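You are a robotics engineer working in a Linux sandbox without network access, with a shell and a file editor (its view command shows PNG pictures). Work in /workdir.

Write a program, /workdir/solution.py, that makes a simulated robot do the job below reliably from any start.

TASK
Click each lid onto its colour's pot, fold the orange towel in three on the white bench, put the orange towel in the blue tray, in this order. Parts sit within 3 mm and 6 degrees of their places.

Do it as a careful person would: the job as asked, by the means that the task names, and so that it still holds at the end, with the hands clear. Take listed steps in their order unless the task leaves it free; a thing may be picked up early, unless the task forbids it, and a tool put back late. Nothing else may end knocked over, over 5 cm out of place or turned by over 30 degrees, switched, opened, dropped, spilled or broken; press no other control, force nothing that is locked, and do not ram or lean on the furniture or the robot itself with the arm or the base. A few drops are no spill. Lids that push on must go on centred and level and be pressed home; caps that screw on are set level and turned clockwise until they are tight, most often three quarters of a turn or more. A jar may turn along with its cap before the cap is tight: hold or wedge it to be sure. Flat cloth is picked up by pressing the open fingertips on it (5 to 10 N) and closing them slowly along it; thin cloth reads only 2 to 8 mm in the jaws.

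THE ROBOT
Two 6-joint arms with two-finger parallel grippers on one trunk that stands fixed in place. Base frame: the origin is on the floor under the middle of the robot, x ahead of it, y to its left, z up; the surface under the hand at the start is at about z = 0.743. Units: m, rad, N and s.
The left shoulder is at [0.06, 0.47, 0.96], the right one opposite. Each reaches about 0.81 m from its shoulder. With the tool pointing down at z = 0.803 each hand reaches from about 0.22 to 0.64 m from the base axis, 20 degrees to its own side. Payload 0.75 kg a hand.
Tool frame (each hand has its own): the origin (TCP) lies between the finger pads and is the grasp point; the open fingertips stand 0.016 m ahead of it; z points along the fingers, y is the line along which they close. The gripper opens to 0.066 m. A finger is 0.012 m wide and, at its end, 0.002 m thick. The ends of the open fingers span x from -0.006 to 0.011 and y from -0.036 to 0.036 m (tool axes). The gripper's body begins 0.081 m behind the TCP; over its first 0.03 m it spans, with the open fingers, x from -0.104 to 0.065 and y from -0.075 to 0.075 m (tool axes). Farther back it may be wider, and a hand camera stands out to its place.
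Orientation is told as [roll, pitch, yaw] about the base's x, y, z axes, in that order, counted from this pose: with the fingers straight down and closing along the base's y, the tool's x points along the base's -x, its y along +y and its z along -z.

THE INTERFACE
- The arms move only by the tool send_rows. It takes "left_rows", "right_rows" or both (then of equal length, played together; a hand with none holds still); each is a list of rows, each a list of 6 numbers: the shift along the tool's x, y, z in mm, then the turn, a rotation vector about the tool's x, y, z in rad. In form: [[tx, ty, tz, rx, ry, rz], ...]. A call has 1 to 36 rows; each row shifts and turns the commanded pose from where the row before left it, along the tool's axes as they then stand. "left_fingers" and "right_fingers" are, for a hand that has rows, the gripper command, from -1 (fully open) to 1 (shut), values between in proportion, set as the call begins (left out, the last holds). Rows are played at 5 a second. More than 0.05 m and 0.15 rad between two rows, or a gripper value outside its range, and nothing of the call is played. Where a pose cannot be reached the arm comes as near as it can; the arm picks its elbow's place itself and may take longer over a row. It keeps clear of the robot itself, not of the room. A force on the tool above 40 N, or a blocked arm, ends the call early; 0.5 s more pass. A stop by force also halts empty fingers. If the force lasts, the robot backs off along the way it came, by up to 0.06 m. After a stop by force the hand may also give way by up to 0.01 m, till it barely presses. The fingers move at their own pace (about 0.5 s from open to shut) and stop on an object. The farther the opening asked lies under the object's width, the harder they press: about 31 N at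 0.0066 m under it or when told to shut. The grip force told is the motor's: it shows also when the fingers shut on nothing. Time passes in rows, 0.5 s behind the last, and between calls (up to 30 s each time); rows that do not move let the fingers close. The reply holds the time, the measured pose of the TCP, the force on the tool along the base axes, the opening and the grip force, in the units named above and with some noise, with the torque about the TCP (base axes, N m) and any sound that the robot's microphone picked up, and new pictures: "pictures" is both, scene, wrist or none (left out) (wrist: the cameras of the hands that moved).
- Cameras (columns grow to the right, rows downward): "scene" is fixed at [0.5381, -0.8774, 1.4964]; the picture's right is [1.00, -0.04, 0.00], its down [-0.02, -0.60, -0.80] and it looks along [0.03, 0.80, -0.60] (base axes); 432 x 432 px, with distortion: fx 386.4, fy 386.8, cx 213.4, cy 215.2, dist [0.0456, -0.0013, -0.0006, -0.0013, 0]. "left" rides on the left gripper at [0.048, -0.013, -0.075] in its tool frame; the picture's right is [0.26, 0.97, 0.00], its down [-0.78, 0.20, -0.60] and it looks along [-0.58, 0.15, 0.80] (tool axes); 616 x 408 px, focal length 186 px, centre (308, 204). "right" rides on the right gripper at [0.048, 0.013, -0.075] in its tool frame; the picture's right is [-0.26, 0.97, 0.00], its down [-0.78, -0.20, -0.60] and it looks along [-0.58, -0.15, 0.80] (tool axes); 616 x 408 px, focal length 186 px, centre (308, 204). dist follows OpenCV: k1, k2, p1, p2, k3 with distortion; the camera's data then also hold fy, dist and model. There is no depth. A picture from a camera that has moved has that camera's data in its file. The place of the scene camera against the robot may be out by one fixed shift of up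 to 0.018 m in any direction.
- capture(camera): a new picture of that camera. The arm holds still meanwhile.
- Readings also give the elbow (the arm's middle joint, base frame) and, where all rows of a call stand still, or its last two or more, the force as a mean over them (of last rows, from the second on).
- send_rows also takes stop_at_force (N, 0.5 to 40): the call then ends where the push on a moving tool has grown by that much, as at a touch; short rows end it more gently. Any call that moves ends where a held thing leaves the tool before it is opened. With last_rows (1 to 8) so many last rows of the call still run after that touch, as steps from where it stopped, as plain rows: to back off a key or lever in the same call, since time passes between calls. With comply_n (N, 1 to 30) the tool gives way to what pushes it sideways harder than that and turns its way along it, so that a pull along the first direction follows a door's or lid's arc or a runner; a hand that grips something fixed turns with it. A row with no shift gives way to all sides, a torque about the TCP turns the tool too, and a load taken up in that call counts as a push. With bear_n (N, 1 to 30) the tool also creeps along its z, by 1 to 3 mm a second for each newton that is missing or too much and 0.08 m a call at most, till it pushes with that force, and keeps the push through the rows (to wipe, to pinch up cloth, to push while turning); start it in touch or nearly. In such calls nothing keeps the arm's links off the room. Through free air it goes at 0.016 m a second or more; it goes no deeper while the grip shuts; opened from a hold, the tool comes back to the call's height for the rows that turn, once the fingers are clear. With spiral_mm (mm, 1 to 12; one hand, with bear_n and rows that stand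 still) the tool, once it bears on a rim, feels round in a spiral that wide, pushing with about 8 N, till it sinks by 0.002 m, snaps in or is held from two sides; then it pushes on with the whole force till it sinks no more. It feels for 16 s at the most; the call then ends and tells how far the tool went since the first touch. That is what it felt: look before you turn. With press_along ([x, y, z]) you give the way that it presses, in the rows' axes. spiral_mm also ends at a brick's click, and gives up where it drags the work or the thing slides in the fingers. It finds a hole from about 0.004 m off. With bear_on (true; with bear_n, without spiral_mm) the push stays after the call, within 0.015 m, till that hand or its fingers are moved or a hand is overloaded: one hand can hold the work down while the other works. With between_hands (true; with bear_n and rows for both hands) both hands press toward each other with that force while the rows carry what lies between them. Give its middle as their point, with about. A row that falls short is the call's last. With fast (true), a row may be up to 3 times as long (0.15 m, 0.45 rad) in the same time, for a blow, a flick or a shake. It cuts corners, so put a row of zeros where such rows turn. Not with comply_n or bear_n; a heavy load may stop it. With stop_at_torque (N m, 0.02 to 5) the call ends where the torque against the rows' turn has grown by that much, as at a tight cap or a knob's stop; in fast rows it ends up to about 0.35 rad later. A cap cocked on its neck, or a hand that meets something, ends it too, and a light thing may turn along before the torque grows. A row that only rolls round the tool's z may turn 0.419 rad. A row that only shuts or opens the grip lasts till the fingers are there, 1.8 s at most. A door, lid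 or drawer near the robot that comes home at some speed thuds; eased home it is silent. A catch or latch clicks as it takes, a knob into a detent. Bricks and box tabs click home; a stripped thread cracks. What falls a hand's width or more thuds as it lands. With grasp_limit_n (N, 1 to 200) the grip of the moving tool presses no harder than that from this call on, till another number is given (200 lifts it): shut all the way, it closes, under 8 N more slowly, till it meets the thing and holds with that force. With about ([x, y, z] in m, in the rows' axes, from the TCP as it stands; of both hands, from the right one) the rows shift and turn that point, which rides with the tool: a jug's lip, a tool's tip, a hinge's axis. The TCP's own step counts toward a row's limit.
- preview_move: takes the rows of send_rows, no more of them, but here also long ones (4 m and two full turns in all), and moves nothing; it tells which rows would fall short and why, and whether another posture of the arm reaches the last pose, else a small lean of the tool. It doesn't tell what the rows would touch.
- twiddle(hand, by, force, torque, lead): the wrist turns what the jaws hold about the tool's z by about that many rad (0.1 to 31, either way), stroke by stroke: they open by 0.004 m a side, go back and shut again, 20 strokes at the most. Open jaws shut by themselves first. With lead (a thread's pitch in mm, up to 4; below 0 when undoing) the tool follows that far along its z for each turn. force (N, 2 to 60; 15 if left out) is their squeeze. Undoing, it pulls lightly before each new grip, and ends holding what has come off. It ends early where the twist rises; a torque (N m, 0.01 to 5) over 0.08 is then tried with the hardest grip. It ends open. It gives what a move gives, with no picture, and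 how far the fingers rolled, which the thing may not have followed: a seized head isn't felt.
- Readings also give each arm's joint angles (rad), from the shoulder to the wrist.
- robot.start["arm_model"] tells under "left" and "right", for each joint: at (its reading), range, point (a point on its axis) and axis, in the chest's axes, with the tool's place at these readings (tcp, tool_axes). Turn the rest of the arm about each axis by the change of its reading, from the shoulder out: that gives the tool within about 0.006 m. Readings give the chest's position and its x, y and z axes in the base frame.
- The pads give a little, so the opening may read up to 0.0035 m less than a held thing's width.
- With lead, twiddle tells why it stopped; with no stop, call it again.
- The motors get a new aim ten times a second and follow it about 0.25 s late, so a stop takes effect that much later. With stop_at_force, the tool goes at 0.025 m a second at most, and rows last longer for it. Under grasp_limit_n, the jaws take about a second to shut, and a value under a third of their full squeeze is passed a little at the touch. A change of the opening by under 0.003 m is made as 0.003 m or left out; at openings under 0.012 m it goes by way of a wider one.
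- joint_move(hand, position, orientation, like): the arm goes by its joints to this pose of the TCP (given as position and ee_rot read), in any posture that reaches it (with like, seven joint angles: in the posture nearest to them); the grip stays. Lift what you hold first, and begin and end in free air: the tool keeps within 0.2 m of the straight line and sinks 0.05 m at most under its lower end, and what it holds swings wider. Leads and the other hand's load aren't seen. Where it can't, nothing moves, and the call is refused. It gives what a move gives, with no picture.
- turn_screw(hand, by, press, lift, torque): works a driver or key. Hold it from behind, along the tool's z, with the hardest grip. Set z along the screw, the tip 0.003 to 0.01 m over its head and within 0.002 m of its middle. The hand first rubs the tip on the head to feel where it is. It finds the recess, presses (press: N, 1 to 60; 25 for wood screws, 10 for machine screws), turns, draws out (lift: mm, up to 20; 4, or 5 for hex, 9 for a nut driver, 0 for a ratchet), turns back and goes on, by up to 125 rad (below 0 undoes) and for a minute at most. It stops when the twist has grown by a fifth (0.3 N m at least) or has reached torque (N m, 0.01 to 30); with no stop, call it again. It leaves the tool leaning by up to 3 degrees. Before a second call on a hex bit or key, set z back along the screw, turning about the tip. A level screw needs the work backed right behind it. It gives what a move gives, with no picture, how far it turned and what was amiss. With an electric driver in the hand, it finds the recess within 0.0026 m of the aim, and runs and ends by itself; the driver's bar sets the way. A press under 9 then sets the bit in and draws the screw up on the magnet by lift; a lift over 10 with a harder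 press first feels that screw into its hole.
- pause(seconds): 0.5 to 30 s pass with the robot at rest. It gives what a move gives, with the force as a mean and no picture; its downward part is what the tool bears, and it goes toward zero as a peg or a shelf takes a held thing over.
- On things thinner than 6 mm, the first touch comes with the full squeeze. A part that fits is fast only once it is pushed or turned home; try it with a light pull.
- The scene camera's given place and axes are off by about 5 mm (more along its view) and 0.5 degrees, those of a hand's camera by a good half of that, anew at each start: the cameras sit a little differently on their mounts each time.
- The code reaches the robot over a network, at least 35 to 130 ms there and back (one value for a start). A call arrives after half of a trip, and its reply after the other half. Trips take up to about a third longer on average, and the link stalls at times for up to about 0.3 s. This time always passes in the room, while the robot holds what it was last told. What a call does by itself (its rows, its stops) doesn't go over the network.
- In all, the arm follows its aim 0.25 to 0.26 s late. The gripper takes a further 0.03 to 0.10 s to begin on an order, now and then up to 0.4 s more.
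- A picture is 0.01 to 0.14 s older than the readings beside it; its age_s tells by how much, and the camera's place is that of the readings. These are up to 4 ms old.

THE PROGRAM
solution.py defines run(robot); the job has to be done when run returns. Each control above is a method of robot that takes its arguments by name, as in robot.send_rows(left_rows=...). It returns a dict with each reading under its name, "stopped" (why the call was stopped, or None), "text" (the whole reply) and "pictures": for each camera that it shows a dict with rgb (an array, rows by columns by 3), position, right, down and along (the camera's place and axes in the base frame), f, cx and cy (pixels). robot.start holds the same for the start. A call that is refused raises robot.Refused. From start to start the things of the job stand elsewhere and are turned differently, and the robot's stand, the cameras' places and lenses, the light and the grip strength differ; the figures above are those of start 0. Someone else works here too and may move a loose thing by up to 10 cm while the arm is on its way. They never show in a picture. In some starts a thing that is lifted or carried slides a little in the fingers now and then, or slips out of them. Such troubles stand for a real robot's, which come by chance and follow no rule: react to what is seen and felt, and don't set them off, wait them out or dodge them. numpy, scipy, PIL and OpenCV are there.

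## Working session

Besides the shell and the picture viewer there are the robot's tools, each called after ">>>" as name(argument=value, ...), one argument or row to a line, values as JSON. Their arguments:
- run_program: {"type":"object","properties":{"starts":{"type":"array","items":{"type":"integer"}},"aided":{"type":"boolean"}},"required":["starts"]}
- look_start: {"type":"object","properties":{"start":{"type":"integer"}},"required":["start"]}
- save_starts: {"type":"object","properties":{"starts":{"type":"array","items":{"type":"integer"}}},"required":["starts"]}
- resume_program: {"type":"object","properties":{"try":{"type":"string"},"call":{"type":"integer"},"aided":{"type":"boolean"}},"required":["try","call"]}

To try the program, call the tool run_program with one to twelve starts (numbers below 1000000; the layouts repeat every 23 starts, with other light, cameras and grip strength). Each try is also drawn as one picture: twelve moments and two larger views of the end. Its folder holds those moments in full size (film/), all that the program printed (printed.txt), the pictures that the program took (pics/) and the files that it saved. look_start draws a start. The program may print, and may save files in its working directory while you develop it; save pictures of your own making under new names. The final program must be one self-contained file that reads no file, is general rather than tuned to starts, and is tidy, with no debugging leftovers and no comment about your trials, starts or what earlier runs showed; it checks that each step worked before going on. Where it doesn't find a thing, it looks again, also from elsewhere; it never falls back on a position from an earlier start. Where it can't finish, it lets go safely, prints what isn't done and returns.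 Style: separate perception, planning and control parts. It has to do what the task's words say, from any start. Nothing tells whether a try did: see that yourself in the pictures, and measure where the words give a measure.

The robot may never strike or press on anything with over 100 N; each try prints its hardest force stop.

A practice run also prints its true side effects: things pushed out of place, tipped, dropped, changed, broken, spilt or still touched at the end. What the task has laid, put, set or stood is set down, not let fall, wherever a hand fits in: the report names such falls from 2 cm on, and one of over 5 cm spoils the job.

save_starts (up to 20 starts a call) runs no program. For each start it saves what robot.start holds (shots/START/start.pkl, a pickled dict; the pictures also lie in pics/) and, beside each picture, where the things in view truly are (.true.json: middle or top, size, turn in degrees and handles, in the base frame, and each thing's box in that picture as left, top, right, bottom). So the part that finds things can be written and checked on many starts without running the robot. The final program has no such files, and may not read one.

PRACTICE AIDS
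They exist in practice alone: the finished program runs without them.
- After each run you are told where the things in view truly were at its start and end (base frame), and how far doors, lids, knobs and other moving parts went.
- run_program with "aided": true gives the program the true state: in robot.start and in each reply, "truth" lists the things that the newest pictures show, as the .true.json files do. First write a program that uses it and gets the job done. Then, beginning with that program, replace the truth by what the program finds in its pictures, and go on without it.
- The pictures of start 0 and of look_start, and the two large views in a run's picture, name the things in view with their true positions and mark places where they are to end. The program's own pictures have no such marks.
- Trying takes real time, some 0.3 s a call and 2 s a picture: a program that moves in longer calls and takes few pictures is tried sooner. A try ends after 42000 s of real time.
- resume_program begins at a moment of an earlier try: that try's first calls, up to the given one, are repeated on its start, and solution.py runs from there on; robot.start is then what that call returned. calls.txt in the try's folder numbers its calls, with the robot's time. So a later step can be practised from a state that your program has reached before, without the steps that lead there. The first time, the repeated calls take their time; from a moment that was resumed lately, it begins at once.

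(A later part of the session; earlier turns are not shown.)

View /workdir/view/a.jpg

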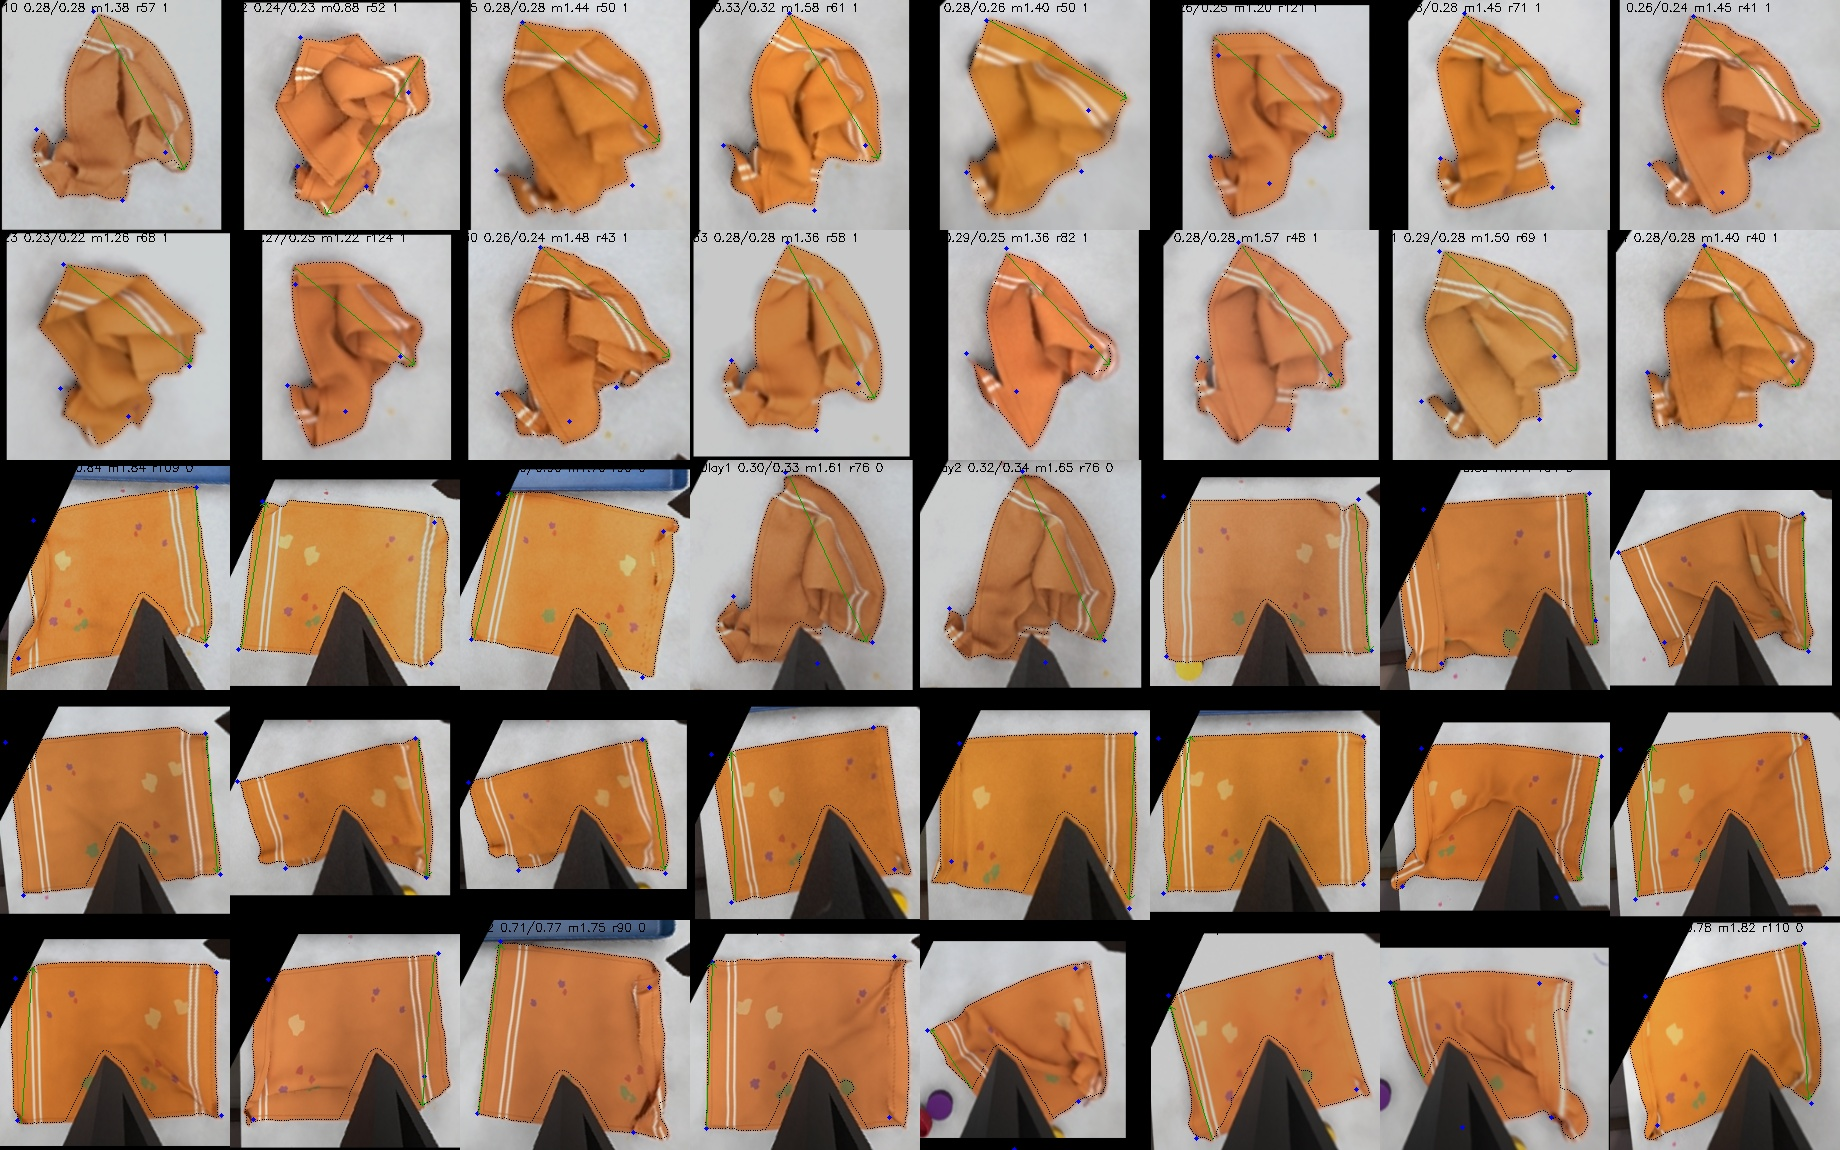

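```bash
cd /workdir && cat src/00_head.py src/43_towel.py src/55_planning.py src/57_cloth_planning.py
```

```text
import copy
import itertools
from dataclasses import dataclass
from typing import Callable

import cv2
import numpy as np
from scipy import ndimage
from scipy.linalg import block_diag
from scipy.spatial.transform import Rotation

NOMINAL_BENCH_Z, BENCH_HALF = 0.743, np.array([0.35, 0.6])

HUES = {"red": (-3, 17), "orange": (27, 12), "yellow": (51, 12), "green": (132, 28), "blue": (224, 22),
        "purple": (292, 28)}
LID_COLOURS = ("red", "yellow", "green", "blue", "purple")

LID_RADIUS, LID_HEIGHT = 0.0243, 0.016
POT_RIM_RADIUS, POT_RIM_WIDTH, POT_HEIGHT = 0.02025, 0.002, 0.054
POT_SPOTS = 0.055 * np.array([[0, 0, 0], [1, 1, 0], [-1, 1, 0], [-1, -1, 0], [1, -1, 0]])
SEATED_LID_TOP = 0.057
BLOCK_HALF, BLOCK_THICKNESS = np.array([0.085, 0.085]), 0.0175
TRAY_HALF, TRAY_HEIGHT, TRAY_FLOOR, TRAY_FOOT_INSET = np.array([0.184, 0.104]), 0.035, 0.004, 0.004
TOWEL_LENGTH, TOWEL_WIDTH, STRIPE_INSET = 0.38, 0.29, 0.033


# ======================================================================================
# Perception: the towel
# ======================================================================================

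@dataclass
class Hem:
    """A stretch of the outline that looks like one of the striped ends; the cloth lies to its left."""
    corners: np.ndarray
    inward: np.ndarray
    merit: float


@dataclass
class Sheet:
    """A rectangle of cloth; `along` is the way from one striped end toward the other."""
    centre: np.ndarray
    along: np.ndarray
    length: float
    width: float

    def point(self, ahead, aside):
        return self.centre + np.multiply.outer(ahead, self.along) + np.multiply.outer(aside, across(self.along))

    def corners(self, end):
        return self.point(end * self.length / 2, np.array([-0.5, 0.5]) * self.width)


class Towel:
    """The towel as one picture shows it: its outline, counter-clockwise, and its white stripes."""

    STEP, HEADINGS = 0.004, 12

    def __init__(self, view, mask):
        self.view, self.mask = view, mask
        self.area = mask.sum() * view.cell ** 2
        self.centre = view.grid[mask].mean(0)
        self.whole = bool(view.seen[morph(mask, cv2.MORPH_DILATE, 2)].all())
        self.outline = self.trace()
        self.stripes = self.find_stripes()

    def trace(self):
        cells = max(cv2.findContours(self.mask.astype(np.uint8), cv2.RETR_EXTERNAL, cv2.CHAIN_APPROX_NONE)[0], key=len)
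        points = self.view.place(cells[::int(np.sign(cv2.contourArea(cells, True))), 0])
        points = ndimage.gaussian_filter1d(points, 1.2, axis=0, mode="wrap")
        marks = np.cumsum(np.linalg.norm(points - np.roll(points, 1, 0), axis=1))
        wanted = np.linspace(0, marks[-1], round(marks[-1] / self.STEP), endpoint=False)
        return np.column_stack([np.interp(wanted, marks, values, period=marks[-1]) for values in points.T])

    def find_stripes(self):
        """For each heading, a map of how clearly a pale band runs that way."""
        saturation = hsv(self.view.colour)[1]
        pale = np.clip(0.92 - saturation / np.median(saturation[self.mask]), 0, 0.4) / 0.4
        pale = (pale * morph(self.mask, cv2.MORPH_ERODE, 0.004 / self.view.cell)).astype(np.float32)
        x, y = np.meshgrid(*[np.arange(-16, 17) * self.view.cell] * 2)
        maps = []
        for c, s in map(direction, np.arange(self.HEADINGS) * np.pi / self.HEADINGS):
            window, aside = np.exp(-0.5 * ((c * x + s * y) / 0.009) ** 2), c * y - s * x
            bands = [window * (np.abs(aside - middle) < half) for middle, half in ((0, 0.007), (0.014, 0.004), (-0.014, 0.004))]
            band, *flanks = [cv2.filter2D(pale, -1, kernel / kernel.sum()) for kernel in bands]
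            maps.append(band - np.maximum(*flanks))
        maps = np.array(maps)
        return np.clip((maps - np.maximum(np.roll(maps, self.HEADINGS // 2, 0), 0) - 0.04) / 0.12, 0, 1)

    def striped(self, places, ways):
        """How clearly stripes run the given ways at the given places."""
        index = np.round(np.arctan2(ways[..., 1], ways[..., 0]) / np.pi * self.HEADINGS).astype(int) % self.HEADINGS
        cells = np.clip(np.round(self.view.cells(places)).astype(int), 0, np.array(self.mask.shape[::-1]) - 1)
        return self.stripes[index, cells[..., 1], cells[..., 0]]

    def hems(self):
        """The stretches of the outline that run from corner to corner beside a stripe, the likeliest first."""
        points, count = self.outline, len(self.outline)
        before, after = unit(points - np.roll(points, 6, 0)), unit(np.roll(points, -6, 0) - points)
        bend = np.arctan2(np.sum(across(before) * after, 1), np.sum(before * after, 1))
        tangent = unit(before + after)
        beside = np.max([self.striped(points + across(tangent) * depth, tangent) for depth in np.arange(0.008, 0.05, 0.003)], 0)
        corners = np.flatnonzero((bend == ndimage.maximum_filter1d(bend, 9, mode="wrap")) & (bend > 0.45))
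        hems = []
        for ends in map(list, itertools.permutations(corners, 2)):
            stretch = (ends[0] + np.arange((ends[1] - ends[0]) % count)) % count
            length, chord = len(stretch) * self.STEP / TOWEL_WIDTH, distance(*points[ends]) / TOWEL_WIDTH
            if chord > 0.4 and length < 1.25:
                merit = (length * (beside[stretch].mean() - 0.35) + 0.8 * chord - 4 * max(length - 1.02, 0)
                         + 0.15 * np.minimum(bend[ends], 1.5).sum())
                hems.append(Hem(points[ends], across(tangent[ends]), float(merit)))
        return sorted(hems, key=lambda hem: -hem.merit)

    def sheet(self, about_along):
        """The rectangle that the outline's straight parts follow, with `along` nearest to the given way."""
        points = self.outline
        tangent = unit(np.roll(points, -8, 0) - np.roll(points, 8, 0))
        angles = np.arctan2(tangent[:, 1], tangent[:, 0])
        angle = np.angle(np.exp(4j * angles).sum()) / 4
        angle += np.median(wrap(angles - angle, np.pi / 2))
        along = direction(heading(about_along) + wrap(angle - heading(about_along), np.pi / 2))
        normals = np.array([along, across(along), -along, -across(along)])
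        sides = [np.median((points @ normal)[np.argsort(across(tangent) @ normal)[:len(points) // 9]]) for normal in normals]
        return Sheet(sides @ normals / 2, along, sides[0] + sides[2], sides[1] + sides[3])

    def nearest(self, places):
        """For each place, the nearest point of the outline."""
        return self.outline[np.linalg.norm(self.outline - places[:, None], axis=-1).argmin(1)]

    def raggedness(self, sheet):
        """How far the outline strays from a rectangle at most, or falls short of one of its corners."""
        local = np.abs((self.outline - sheet.centre) @ np.column_stack([sheet.along, across(sheet.along)]))
        corners = np.concatenate([sheet.corners(-1), sheet.corners(1)])
        return float(max(np.abs(np.max(local - [sheet.length / 2, sheet.width / 2], 1)).max(),
                         np.linalg.norm(self.nearest(corners) - corners, axis=1).max()))

    def stripe_across(self, sheet, ahead, slack=0.02):
        """The share of a rectangle's width along which a stripe shows at about the given place."""
        places = sheet.point(ahead + np.linspace(-slack, slack, 15)[:, None], np.linspace(-0.47, 0.47, 48) * sheet.width)
        return float(np.mean(self.striped(places, across(sheet.along)).max(0) > 0.5))


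def towel_mask(view, bench):
    """The largest orange patch on the bench, with its stripes and stains; None if there is none."""
    on_bench = np.all(np.abs((view.grid - bench.position[:2]) @ bench.axes[:2, :2]) < BENCH_HALF + 0.003, -1)
    orange = has_hue(view.colour, "orange", 0.4, 0.33) & view.seen & on_bench
    orange = morph(morph(orange, cv2.MORPH_OPEN, 0.002 / view.cell), cv2.MORPH_CLOSE, 0.008 / view.cell)
    patches = [patch for patch in regions(orange, 0.005 / view.cell ** 2) if np.median(view.colour[patch].max(-1)) > 0.5]
    return ndimage.binary_fill_holes(patches[0]) if patches else None


def see_towel(picture, bench, height=0.003):
    z = bench.position[2] + height
    view = TopView(picture, z, cell=0.004)
    mask = towel_mask(view, bench)
    if mask is not None:
        view = TopView(picture, z, view.grid[mask].min(0) - 0.04, view.grid[mask].max(0) + 0.04, 0.0015)
        mask = towel_mask(view, bench)
    return None if mask is None else Towel(view, mask)


# ======================================================================================
# Planning: where a hand can go
# ======================================================================================

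FINGERTIP = np.array([0.004, 0.0, 0.016])
HAND_OUTLINE = np.array([(x, side * y, z) for side in (1, -1) for x, y, z in (
    (0.03, 0.075, -0.07), (-0.03, 0.075, -0.07), (0.03, 0.075, -0.111), (-0.03, 0.075, -0.111),
    (-0.104, 0.025, -0.1), (-0.11, 0.025, -0.13), (0.065, 0.025, -0.072), (0.04, 0.045, -0.22), (-0.04, 0.045, -0.22))])


def cheapest(options):
    """Of pairs of cost and choice, the one that costs least."""
    return min(options, key=lambda option: option[0], default=(np.inf, None))


def tool_pose(tip, yaw, tilt, spin=0.0):
    """The fingertips at a point and pointing forward along a heading by `tilt`; `spin` turns the jaws."""
    axes = turn_z(yaw) @ turn_y(-tilt) @ turn_z(spin) @ FINGERS_DOWN
    return Pose(np.asarray(tip, float) - axes @ FINGERTIP, axes)


def level_axes(tool):
    """Level axes that head the way the tool does."""
    return turn_z(heading(np.cross(tool.axes[:, 1], UP)))


def parking_pose(survey, kinematics):
    return tool_pose(at_height(kinematics.shoulder + [0.28, 0, 0], survey.bench_z + 0.22), 0.0, 0.0)


def clearance(survey, points):
    """How far points stay from the bench, from what may stand beyond its far edges, and from tray and block."""
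    on_bench = survey.pose("bench").local(points)
    gaps = [BENCH_HALF[0] - on_bench[:, 0], BENCH_HALF[1] - np.abs(on_bench[:, 1]), on_bench[:, 2]]
    for name, half, height in (("tray", TRAY_HALF, TRAY_HEIGHT), ("block", BLOCK_HALF, SEATED_LID_TOP)):
        if name in survey:
            gaps.append(np.max(np.abs(survey.pose(name).local(points)) - at_height(half, height), axis=1))
    return float(np.min(gaps))


def strain(survey, kinematics, tool, lift=0.0):
    """Zero where the hand fits and the arm reaches, also when raised by `lift`; more the worse it is."""
    effort = max(kinematics.effort(tool.raised(height)) for height in {0.0, lift})
    return effort + 200 * max(0.008 - clearance(survey, tool.place(HAND_OUTLINE)), 0)


def easiest_yaw(survey, kinematics, tip, tilt, tipped=0.0, hindrance=lambda tool: 0.0):
    """The cost and the pose of the best heading for a tilt at a point, where the hand may tip farther."""
    def cost(off):
        tools = [tool_pose(tip, outward + off, tilt + more) for more in sorted({0.0, tipped})]
        return max(strain(survey, kinematics, tool, 0.03) for tool in tools) + 0.3 * abs(off) + hindrance(tools[0]), tools[0]
    outward = heading(tip - kinematics.shoulder)
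    return cheapest(map(cost, np.radians(np.arange(-90, 91, 15))))


def plan_tilt(survey, kinematics, tips, tipped=0.0):
    """The one tilt that suits the arm best at all the points; at the last the hand may tip farther."""
    def cost(tilt):
        return abs(tilt - 0.07) + sum(easiest_yaw(survey, kinematics, tip, tilt, tipped * (tip is tips[-1]))[0]
                                      for tip in tips)
    return min(np.radians(np.arange(0, 53, 4)), key=cost)


def plan_push(survey, kinematics, tips):
    """Poses that take the fingertips, pointing forward, from one place to another."""
    options = [[tool_pose(tip, heading(tips[1] - tips[0]), tilt) for tip in tips] for tilt in np.radians(np.arange(20, 41, 4))]
    return min(options, key=lambda tools: sum(strain(survey, kinematics, tool) for tool in tools))


def plan_view(survey, kinematics, lens, points):
    """A near and steep pose that has all the points in sight; `lens` is the hand's picture in the tool frame."""
    target = points.mean(0)
    outward = heading(target - kinematics.shoulder)
    options = []
    for tilt, off in itertools.product(np.radians(np.arange(0, 57, 4)), np.radians(np.arange(-60, 61, 15))):
        axes = tool_pose(target, outward + off, tilt).axes
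        reach, ahead = (grid.ravel() for grid in np.meshgrid(np.arange(0.24, 0.65, 0.04), np.arange(0, 0.45, 0.07)))
        sights = unit(np.column_stack([-ahead, 0 * ahead, 1 + 0 * ahead]))
        eyes = target - reach[:, None] * sights @ axes.T
        places = eyes - axes @ lens.position
        coarseness = np.sum((points - eyes[:, None]) ** 2, -1).max(1) / (eyes - target)[:, 2]
        costs = 20 * np.mean(~lens.sees((points - places[:, None]) @ axes), 1) + 3 * coarseness + 0.1 * abs(off)
        options += [(cost, Pose(place, axes)) for cost, place in zip(costs, places)]
    best = (np.inf, None)
    for cost, tool in sorted(options, key=lambda option: option[0]):
        if cost < best[0]:
            best = cheapest([best, (cost + strain(survey, kinematics, tool), tool)])
    return best[1]


def swing(kinematics, start, goal, floor):
    """Poses that lead from one to another by even turns of the joints, with the fingertips above a floor."""
    def aloft(pose):
        return pose.raised(max(floor - pose.place(FINGERTIP)[2], 0))
    ends = [kinematics.within_reach(kinematics.inverse(*aloft(pose))) for pose in (start, goal)]
    return [aloft(Pose(*kinematics.forward(q))) for q in np.linspace(*ends, 7)] + [goal]


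# ======================================================================================
# Planning: moves with pinched cloth
# ======================================================================================

@dataclass
class Pull:
    """One hand's part in a move: where it pinches, along which heading the jaws close, and where it goes.

    Each row of `way` holds x, y, the height above the bench and how far the hand has turned.
    """
    point: np.ndarray
    line: float
    way: np.ndarray


def least_leaning(survey, kinematics, poses):
    """Of poses that lean more and more, the first without strain, else the least strained; with its cost."""
    options = []
    for lean, tool in poses:
        burden = strain(survey, kinematics, tool)
        options.append((burden + 0.15 * lean, tool))
        if burden == 0:
            break
    return cheapest(options)


def pull_options(survey, kinematics, pull):
    """The ways in which one arm can make a pull: for each, its cost and its poses from the pinch on."""
    start = at_height(pull.point, survey.bench_z)
    options = []
    for skew, flip in itertools.product(np.radians([0, 20, -20, 40, -40, 65, -65, 90]), (-1, 1)):
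        yaw = pull.line + skew + flip * np.pi / 2
        off = abs(wrap(yaw - heading(start - kinematics.shoulder)))
        if off > 2.2:
            continue
        cost, tool = least_leaning(survey, kinematics,
                                   ((tilt, tool_pose(start, yaw, tilt)) for tilt in np.radians(np.arange(0, 49, 6))))
        if cost > 3:
            continue
        poses = [tool]
        for x, y, height, turned in pull.way:
            tip = np.array([x, y, survey.bench_z + height])
            outward = heading(tip - kinematics.shoulder)
            burden, tool = least_leaning(survey, kinematics,
                                         ((tilt, tool_pose(tip, outward, tilt, yaw + turned - outward))
                                          for tilt in np.radians(np.arange(0, 81, 8))))
            cost += burden
            poses.append(tool)
        options.append((cost + 0.8 * skew ** 2 + 0.1 * off, poses))
    return options


def crowding(one, other):
    """Zero where two hands keep clear of each other; more the nearer they come."""
    gap = np.linalg.norm(one.place(HAND_OUTLINE)[:, None] - other.place(HAND_OUTLINE), axis=-1).min()
    return 60 * max(0.06 - gap, 0) + 60 * max(0.12 - distance(one.position, other.position), 0)


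def plan_pulls(survey, arms, pulls):
    """The cost and each arm's poses for one pull, or for two made together."""
    plans = []
    for chosen in itertools.permutations(arms, len(pulls)):
        for options in itertools.product(*[pull_options(survey, arm.kinematics, pull) for arm, pull in zip(chosen, pulls)]):
            costs, paths = zip(*options)
            crowd = sum(map(crowding, *paths)) if len(paths) == 2 else 0.0
            plans.append((sum(costs) + crowd, dict(zip(chosen, paths))))
    return cheapest(plans)


def laying_pulls(points, lines, spread, end, forward, length, drag=0.05):
    """Lifts cloth by two points till it hangs, then draws it out flat so that they end on either side of `end`."""
    side = across(forward) * np.sign(across(forward) @ (points[1] - points[0]) + 1e-9)
    turned = wrap(heading(side) - heading(points[1] - points[0]))
    pulls = []
    for point, line, sign in zip(points, lines, (-1, 1)):
        last = end + sign * side * spread / 2
        first = last - forward * (length + drag + 0.02)
        way = [(*point, 0.09, 0), (*(point + first) / 2, 0.8 * length, turned * 0.7), (*first, length + 0.06, turned),
               (*(first + forward * 0.03), length - 0.01, turned),
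               (*(last - forward * (drag + 0.03)), 0.05, turned), (*last, 0.012, turned)]
        pulls.append(Pull(point, line, np.array(way)))
    return pulls


def folding_pull(point, line, end, height):
    """Carries a point over in an arc, low enough not to drag the rest of the cloth along."""
    radius = distance(point, end) / 2
    way = [(*(point + share * (end - point)), rise * radius, 0) for share, rise in ((0.1, 0.45), (0.5, 0.85), (0.85, 0.5))]
    return Pull(point, line, np.array(way + [(*end, height, 0)]))
```

```bash
cd /workdir && cat src/60_control.py src/65_lookout.py src/75_hands.py dev/exp8.py dev/exp6.py
```

```text
# ======================================================================================
# Control: the two soft arms
# ======================================================================================

LONGEST_ROW = 0.049
FULL_OPENING = 0.066


class Arm:
    """One arm: its readings, its last goal and command, and what has been learnt about its errors.

    The joints sag and stick, so a command has to lead the goal by an amount that depends on the posture and
    on the way each joint is turning. `errors` tell how the true pose differs from the read one.
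    """

    SAG = np.array([0.0, 0.042, 0.028, 0.06, 0.06, 0.0])
    STICK = np.array([0.003, 0.0, 0.002, 0.002, 0.003, 0.002])
    STICK_UNDER_LOAD = np.array([0.0, 0.03, 0.027, 0.0, 0.0, 0.0])
    STIFFNESS = np.array([200.0, 265.0, 227.0, 25.0, 55.0, 25.0])

    def __init__(self, name, start):
        self.name = name
        self.kinematics = Kinematics(1 if name == "left" else -1, start["arm_model"][name], start["chest position"])
        self.errors = np.zeros(9)
        self.sense = np.zeros(6)
        self.trim = np.zeros(6)
        self.push = np.zeros(3)
        self.shut, self.load = False, None
        self.read(start)
        self.goal = self.pose
        self.command = Pose(*self.kinematics.forward(self.joints + 0.7 * self.lead(self.joints)))
        self.lens = mounted_picture(Picture(start["pictures"][name]), self.reading, self.opening)

    def read(self, reply):
        axes = Rotation.from_euler("xyz", reply[self.name + "_ee_rot"]).as_matrix() @ FINGERS_DOWN
        self.reading = Pose(np.array(reply[self.name + "_position"]), axes)
        self.wrist_flipped = reply[self.name + "_joint angles"][5] < 0
        self.force = np.array(reply.get(self.name + "_mean force", reply[self.name + "_force"]))
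        self.opening = reply[self.name + "_opening"]

    @property
    def pose(self):
        """Where the tool truly is, as far as the calibration tells."""
        return self.kinematics.true_pose(self.reading, self.errors)

    @property
    def joints(self):
        return self.kinematics.inverse(*self.pose)

    @property
    def tip(self):
        return self.pose.place(FINGERTIP)

    @property
    def holds_lid(self):
        return 0.042 < self.opening < 0.056 and self.shut

    @property
    def holds_cloth(self):
        return self.opening > 0.0006 and self.shut

    def recalibrate(self, errors):
        reading = self.kinematics.reading_at(self.kinematics.inverse(*self.goal), self.errors)
        self.goal, self.errors = self.kinematics.true_pose(reading, errors), errors

    def lead(self, joints):
        axes, points, tcp, tool = self.kinematics.frames(joints)
        lever = -np.cross(axes, points[3] + tool @ [0.02, 0, 0.07] - points)[:, 2]
        stick = self.sense * (self.STICK + self.STICK_UNDER_LOAD * np.abs(lever))
        press = np.cross(axes, tcp + tool @ FINGERTIP - points) @ self.push / self.STIFFNESS
        return stick - self.SAG * lever + press + self.trim

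    def row_to(self, goal):
        """The row that takes the command on to where it holds the tool at the next goal."""
        joints = self.kinematics.inverse(*goal)
        self.sense = np.clip(self.sense + wrap(joints - self.kinematics.inverse(*self.goal)) / 0.0008, -1, 1)
        wanted = self.kinematics.reading_at(self.kinematics.within_reach(joints + self.lead(joints)), self.errors)
        command = self.command.toward(wanted, min(1.0, LONGEST_ROW / span(self.command, wanted)))
        step = self.command.relative(command)
        self.goal, self.command = goal, command
        return [float(v) for v in np.r_[1000 * step.position, turn_vector(step.axes)]]

    def resync(self):
        """In free air, after the robot has shifted the command by itself: the command is what holds the arm here."""
        self.goal = self.pose
        self.command = self.kinematics.reading_at(self.joints + self.lead(self.joints), self.errors)

    def learn(self):
        """After a move through free air: a part of what each joint fell short is added to its lead."""
        short = wrap(self.kinematics.within_reach(self.kinematics.inverse(*self.goal)) - self.joints)
        if np.abs(short).max() > 0.04:
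            self.resync()
        else:
            self.trim = np.clip(0.9 * self.trim + 0.45 * np.clip(short, -0.012, 0.012), -0.015, 0.015)
            self.sense = np.clip(self.sense + short * (self.STICK_UNDER_LOAD == 0) / 0.005, -1, 1)


class Rig:
    """Moves the arms along paths, works the fingers and takes calibrated pictures."""

    def __init__(self, robot):
        self.robot = robot
        self.left, self.right = Arm("left", robot.start), Arm("right", robot.start)
        self.arms = (self.left, self.right)
        self.survey = Survey()
        for arm in self.arms:
            self.survey.add_arm(arm.name, arm.kinematics)
        self.scene_white = None
        self.clicks = 0

    def other(self, arm):
        return self.right if arm is self.left else self.left

    def move(self, paths, speed=0.19, opening=None, rest=0, free=True, **options):
        """Takes each arm through its poses, all in step and easing in and out. False if it was stopped."""
        goals = timed_goals({arm: [arm.goal] + list(poses) for arm, poses in paths.items()}, speed)
        if opening is not None:
            for arm in paths:
                options[arm.name + "_fingers"], arm.shut = 1 - 2 * opening / FULL_OPENING, opening == 0
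        count = len(next(iter(goals.values())))
        for first in range(0, count + rest, 36):
            steps = np.minimum(np.arange(first, min(first + 36, count + rest)), count - 1)
            rows = {arm.name + "_rows": [arm.row_to(poses[k]) for k in steps] for arm, poses in goals.items()}
            reply = self.robot.send_rows(**rows, **options)
            self.clicks += reply["text"].count("snap")
            for arm in self.arms:
                arm.read(reply)
            if reply["stopped"]:
                for arm in paths:
                    arm.goal, arm.command = arm.pose, arm.reading
                return False
            if "out of reach" in reply["text"]:
                for arm in paths:
                    arm.resync()
                return False
        if free:
            for arm in paths:
                arm.learn()
        return True

    def go(self, arm, *poses, **options):
        return self.move({arm: poses}, **options)

    def settle(self, arm, goal, tolerance=0.001):
        """Comes down on a pose in free air by ever shorter steps, till the hand is in line with it."""
        sideways = unit(np.cross(UP, goal.position - arm.kinematics.shoulder))
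        for height in (0.014, 0.005, 0.002, 0.001, 0.0, 0.0):
            self.go(arm, goal.raised(height))
            if height < 0.003 and abs((arm.pose.position - goal.position) @ sideways) < tolerance:
                break

    def grip(self, arms, opening, rest=1, **options):
        return self.move({arm: [arm.goal] for arm in arms}, opening=opening, rest=rest, free=False, **options)

    def travel(self, goals, height=0.1, **options):
        """Takes hands to their goals by way of a height above the bench that clears all that lies there."""
        floor = self.survey.bench_z + height
        for arm in goals:
            if arm.wrist_flipped:
                self.unflip(arm)
        return self.move({arm: swing(arm.kinematics, arm.goal, goal, floor) for arm, goal in goals.items()}, **options)

    def park(self, *arms):
        poses = {arm: parking_pose(self.survey, arm.kinematics) for arm in arms}
        away = {arm: pose for arm, pose in poses.items() if span(arm.goal, pose) > 0.04}
        if away:
            self.travel(away)

    def unflip(self, arm):
        """Brings a wrist that has gone through its straight posture back to the usual one."""
        self.go(arm, arm.pose.raised(max(self.survey.bench_z + 0.18 - arm.tip[2], 0)))
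        tool = parking_pose(self.survey, arm.kinematics)
        try:
            arm.read(self.robot.joint_move(
                hand=arm.name, position=tool.position.tolist(), like=np.insert(arm.kinematics.inverse(*tool), 2, 0).tolist(),
                orientation=Rotation.from_matrix(tool.axes @ FINGERS_DOWN).as_euler("xyz").tolist()))
        except self.robot.Refused:
            return
        arm.resync()

    def scene_picture(self):
        picture = Picture(self.robot.capture(camera="scene")["pictures"]["scene"], self.scene_white)
        self.scene_white = picture.white if self.scene_white is None else self.scene_white
        told = Pose(picture.position, picture.axes)
        picture.camera = "scene"
        picture.mounting = lambda error: Pose(told.position + error[:3], turn(error[3:]) @ told.axes)
        self.survey.aim(picture)
        return picture

    def hand_picture(self, arm):
        picture = Picture(self.robot.capture(camera=arm.name)["pictures"][arm.name], arm.lens.white)
        picture.camera, reading = arm.name, arm.reading
        picture.mounting = lambda errors: arm.kinematics.true_pose(reading, errors).carry(arm.lens)
        self.survey.aim(picture)
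        return picture.hiding(finger_mask(picture, arm.pose, arm.opening))

    def sight(self, name, picture, fit):
        """Hands a fit to the survey, and what it teaches about the joints to the arms."""
        if fit:
            self.survey.sight(name, picture, fit, loose=name != "bench")
            for arm in self.arms:
                arm.recalibrate(self.survey[arm.name])
        return fit


def timed_goals(paths, speed):
    """Samples paths with equally many poses at five goals a second, with a gentle start and end."""
    lengths = np.max([[span(a, b) for a, b in zip(poses, poses[1:])] for poses in paths.values()], axis=0)
    marks = np.r_[0, np.cumsum(lengths)]
    for count in itertools.count(1):
        k = np.arange(count)
        steps = np.minimum(np.minimum(0.015 * (k + 1), 0.003 * 2.6 ** np.minimum(k[::-1], 9)), speed / 5)
        if steps.sum() >= marks[-1]:
            break
    where = np.interp(np.cumsum(steps) / steps.sum() * marks[-1], marks, np.arange(len(marks)))
    legs = np.minimum(where.astype(int), len(lengths) - 1)
    return {arm: [poses[k].toward(poses[k + 1], w - k) for k, w in zip(legs, where)] for arm, poses in paths.items()}


# ======================================================================================
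# Control: looking about
# ======================================================================================

class Unfinished(Exception):
    """A step of the job can't be done."""


class Lookout:
    """Takes the cameras to where they are needed and keeps the survey up to date."""

    def __init__(self, rig):
        self.rig, self.survey = rig, rig.survey

    def begin(self):
        """Finds the bench, and by its edges the errors of all three cameras."""
        self.look(doubt=0.04)
        self.rig.park(*self.rig.arms)
        for arm in self.rig.arms:
            self.look(arm, doubt=0.07)
        if "bench" not in self.survey:
            raise Unfinished("the white bench was not found")

    def look(self, arm=None, doubt=0.025):
        picture = self.rig.hand_picture(arm) if arm else self.rig.scene_picture()
        if arm and arm.holds_lid:
            picture = picture.hiding(lid_mask(picture, arm.pose.carry(arm.load), 0.004))
        guess = self.survey.pose("bench") if "bench" in self.survey else spot_bench(picture)
        self.rig.sight("bench", picture, guess and fit_bench(picture, guess, doubt))
        return picture

    def look_at(self, arm, points):
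        """Takes a hand to where its camera sees all the points, and looks."""
        lens = arm.lens.hiding(lid_mask(arm.lens, arm.load, 0.004)) if arm.holds_lid else arm.lens
        self.rig.travel({arm: plan_view(self.survey, arm.kinematics, lens, points)},
                        opening=None if arm.holds_lid else FULL_OPENING)
        return self.look(arm)

    def look_around(self, arm, place, radius):
        return self.look_at(arm, at_height(place, self.survey.bench_z) + circle(radius, 24)[0])

    def pictures(self, arm):
        """Pictures for a search: from the cameras where they are, then from elsewhere with one hand."""
        for camera in (arm, None, self.rig.other(arm)):
            yield self.look(camera)
        for ahead, aside in ((0.3, -0.3), (0.33, 0.05), (0.6, 0.0), (0.58, -0.3), (0.4, 0.25)):
            yield self.look_around(arm, arm.kinematics.shoulder + [ahead, aside * arm.kinematics.side, 0], 0.15)
        yield self.look()

    def find_tray(self):
        for picture in self.pictures(self.rig.right):
            if self.sight_tray(picture) and self.sight_tray(self.look_into_tray()):
                return
        raise Unfinished("the blue tray was not found")

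    def look_into_tray(self):
        return self.look_at(self.rig.right, self.survey.pose("tray").place(rectangle(TRAY_HALF + 0.02, 6, 0)[0]))

    def sight_tray(self, picture):
        guess = spot_tray(picture, self.survey.bench_z)
        return self.rig.sight("tray", picture, guess and fit_tray(picture, guess, 0.03))


# ======================================================================================
# Control: pinching and carrying cloth
# ======================================================================================

class ClothHands:
    """Pinches cloth off the bench, carries it and lets go of it, with one hand or with both."""

    def __init__(self, rig):
        self.rig = rig

    def pinch(self, tools, width, force=9.0):
        rig = self.rig
        if not rig.travel({arm: tool.raised(0.02) for arm, tool in tools.items()}, opening=width):
            return False
        for arm in tools:
            arm.push = -UP * force
        rig.move({arm: [tool.raised(0.002)] for arm, tool in tools.items()}, free=False)
        rig.grip(tools, 0.0)
        for arm in tools:
            arm.push = np.zeros(3)
        rig.move({arm: [tool.raised(0.02)] for arm, tool in tools.items()})
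        return all(arm.holds_cloth for arm in tools)

    def carry(self, paths, speed=0.15):
        return self.rig.move(paths, speed=speed, free=False) and all(arm.holds_cloth for arm in paths)

    def let_go(self, arms, away=np.zeros(2)):
        self.rig.grip(arms, 0.03, rest=0)
        self.rig.move({arm: [arm.goal.shifted(at_height(away, 0.01)), arm.goal.shifted(at_height(away, 0.08))]
                       for arm in arms})


spy(LidJob,'hook','put_back','find_block','lift_off');spy(ClothHands,'carry',pre=False)
_mv=Rig.move
def mv(s,paths,**k):
    r=_mv(s,paths,**k)
    if any(a.push.any() for a in paths): TAP.say('   ',*['%s z %.1f F %s op %.4f'%(a.name[0],(a.tip[2]-s.survey.bench_z)*1000,a.force.round(),a.opening) for a in paths])
    return r
def run(robot):
    robot=Tap(robot); rig=Rig(robot); lo=Lookout(rig); lo.begin(); lo.find_tray(); j=LidJob(lo)
    try: j.run()
    except Unfinished as e: print(e)
    Rig.move=mv
    L,R=rig.arms;S=rig.survey;H=ClothHands(rig);say=robot.say
    B=S.pose('bench');u=B.axes[:2,0];v=B.axes[:2,1]
    tr=B.local(S.pose('tray').position);ymid=max(tr[1]+.105+.18,min(B.local([.45,0,0])[1],B.local(S.pose('block').position)[1]-.12-.17))
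    mid=B.place([-.35+.22,ymid,0]);V={}
    def see(tag,c=mid):
        rig.travel({a:plan_view(S,a.kinematics,c+[0,.13*a.kinematics.side,0],.38) if a is R or c is mid else a.goal for a in rig.arms},opening=.066)
        V['v']=[TopView(lo.look(a),S.bench_z+.003) for a in (L,R)];lo.look();robot.capture(camera='right')
        t=robot.T('orange towel');C=np.array(t['own_corners']);say('SEE',tag,t['lies_open'],round(t['top_z']-S.bench_z,3),(C-[0,0,S.bench_z]).round(3).tolist(),[round(distance(C[i],C[i-1]),3) for i in range(4)])
        robot.pause(seconds=.5);checkpoint(rig,tag)
        return C[:,:2]
    def local(p):
        pts=np.concatenate([w.grid[(np.linalg.norm(w.grid-p,axis=-1)<.035)&has_hue(w.colour,'orange')&w.seen] for w in V['v']])
        return (unit(pts.mean(0)-p) if len(pts) else u),len(pts)/2/(np.pi*17.5**2)
    def pinch(paths,w,force):
        ok=H.pinch({a:p[0] for a,p in paths.items()},w,force);say('PINCH',ok,w,force,[(a.name[0],a.opening,round(np.degrees(np.arccos(-p[0].axes[2,2])))) for a,p in paths.items()]);return ok
    def do(plan,w=.035,away=np.zeros(2),force=9,peek=None):
        cost,paths=plan;say('cost',cost)
        if cost>12: return
        for t in range(2):
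            if pinch(paths,w,force+7*t):
                if peek:
                    H.carry({a:p[1:peek] for a,p in paths.items()});rig.scene_picture();rig.hand_picture(L)
                H.carry({a:p[peek or 1:] for a,p in paths.items()})
                for a in paths: rig.hand_picture(a)
                H.let_go(paths,away);return
            rig.grip(paths,w)
        H.let_go(paths)
    for k in range(4):
        C=see('lay%d'%k);d=[distance(C[i],C[i-1]) for i in range(4)]
        if k==3 or min(d[0],d[2])>.365 and min(d[1],d[3])>.275: break
        a,b=(3,2) if k==0 else min(((0,1),(3,2)),key=lambda e:sum(abs(local(C[i])[1]-.25) for i in e))
        say('edge',a,b,[round(local(c)[1],2) for c in C])
        pts=np.array([C[i]+local(C[i])[0]*.02 for i in(a,b)]);ln=[heading(local(C[i])[0]) for i in(a,b)]
        opts=[(plan_pulls(S,rig.arms,laying_pulls(pts,ln,.25 if k else .22,B.place([-.35+x,ymid,0])[:2],f,.365,dr)),f) for f,x,dr in((u,.395,.02),(-u,.04,.05))]
        say([o[0][0] for o in opts]);plan,f=min(opts,key=lambda o:o[0][0]);say('dir',f)
        do(plan,away=f*.02,peek=4)
    o=np.argsort(C@u);near,far=C[o[:2]],C[o[2:]];near=near[np.argsort(near@v)];far=far[np.argsort(far@v)]
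    if START%3==0:
        rng=np.random.default_rng(START)
        for k in range(8):
            if k: 
                robot.capture(camera='scene');C=np.array(robot.T('orange towel')['own_corners'])[:,:2];o=np.argsort(C@u);near,far=C[o[:2]],C[o[2:]];near=near[np.argsort(near@v)];far=far[np.argsort(far@v)]
            A,f=((near,u),(far,-u))[k%2];w=rng.choice([.02,.035,.05]);F=rng.choice([3,9,16]);ins=rng.choice([.005,.015,.03]);dg=rng.choice([0,1]);say('TEST',k%2,w,F,ins,dg)
            cost,paths=plan_pulls(S,rig.arms,[Pull(p+f*ins+v*sg*max(ins,.015),heading(f+v*sg*dg),np.zeros((0,4))) for p,sg in zip(A,(1,-1))])
            if cost>6: continue
            pinch(paths,w,F)
            for a in paths: rig.hand_picture(a)
            rig.move({a:[p[0].shifted(at_height(-f*.006+v*.004*a.kinematics.side,.012))] for a,p in paths.items()});H.let_go(paths,-f*.02)
        return
    for k,(A,Z) in enumerate(((far,near),(near,far))):
        f=unit(Z.mean(0)-A.mean(0));e=unit(A[1]-A[0]);Ln=distance(Z.mean(0),A.mean(0));pulls=[]
        for p,sg in zip(A,(1,-1)):
            q=p+f*.012+e*sg*.018;pulls.append(folding_pull(q,heading(f+e*sg*(START%2)),q+f*(Ln*2/3-.024-.012*(1-k)),.015+.005*k))
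        do(plan_pulls(S,rig.arms,pulls),away=f*.02);C=see('fold%d'%k)
    m=(near.mean(0)+far.mean(0))/2;e=across(unit(far.mean(0)-near.mean(0)));p=m-e*.11
    T=S.pose('tray');sg=1 if START%4<2 else -1;w=lambda x,h,t:(*T.place([x*sg,0,0])[:2],h,t*sg)
    do(plan_pulls(S,[R],[Pull(p,heading(e)+(START%3-1)*np.pi/2,np.array([(*p,.07,0),(*(p+e*.03),.32,-.3),w(.15,.33,-1.57),w(.12,.25,-1.57),w(-.07,.06,-1.57),w(-.115,.025,-1.57)]))]),.055,-u*.01*sg,12,peek=3)
    see('tray',T.position+[0,.13,0])
spy(LidJob,'hook','put_back','find_block','cap','press','draw_block_near','push_block_back');spy(Rig,'unflip')
_go=Rig.go;_hook=LidJob.hook
def hook(s,name,rim,grasp):
    def tell(tag):
        a=s.arm;lid=a.pose.carry(grasp.relative(ORIGIN));F=a.force@rim.axes;TAP.capture(camera='left');b=TAP.T('paint pot block');l=TAP.T(name+' pot lid')
        if not(b and l):return
        R=Pose(np.array(b['centre'])-UP*.027,turn_z(np.radians(b['yaw']))).place(POT_SPOTS+UP*POT_HEIGHT);r=R[np.argmin(np.linalg.norm(R-rim.position,axis=1))]
        TAP.say('  ',tag,'est',(rim.local(lid.position)*1000).round(1),'true',((np.array(l['centre'])-UP*.008-r)@rim.axes*1000).round(),'tilt',l['tilt'],'F',F.round(),'pot',(r@rim.axes*1000).round()[:2],'T%d'%np.degrees(np.arccos(-a.pose.axes[2,2])))
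    def go(r,arm,*p,**k):
        if k.get('speed'):tell('before')
        o=_go(r,arm,*p,**k)
        if k.get('speed'):tell('after')
        return o
    Rig.go=go
    try:return _hook(s,name,rim,grasp)
    finally:Rig.go=_go
LidJob.hook=hook
def run(robot):
    robot=Tap(robot); rig=Rig(robot); lo=Lookout(rig); lo.begin(); lo.find_tray(); j=LidJob(lo)
    try: j.run()
    except Unfinished as e: print(e)
    L,R=rig.arms;S=rig.survey;robot.capture(camera='scene');c=robot.T('orange towel')['centre']
    rig.park(L,R);lo.look();lo.look_around(L,c,.17);rig.park(L);lo.look_around(R,c,.17);robot.say('SEE heap');rig.park(R);checkpoint(rig,'lids');robot.say(L.errors*1000,R.errors*1000,S.bench_z)
```

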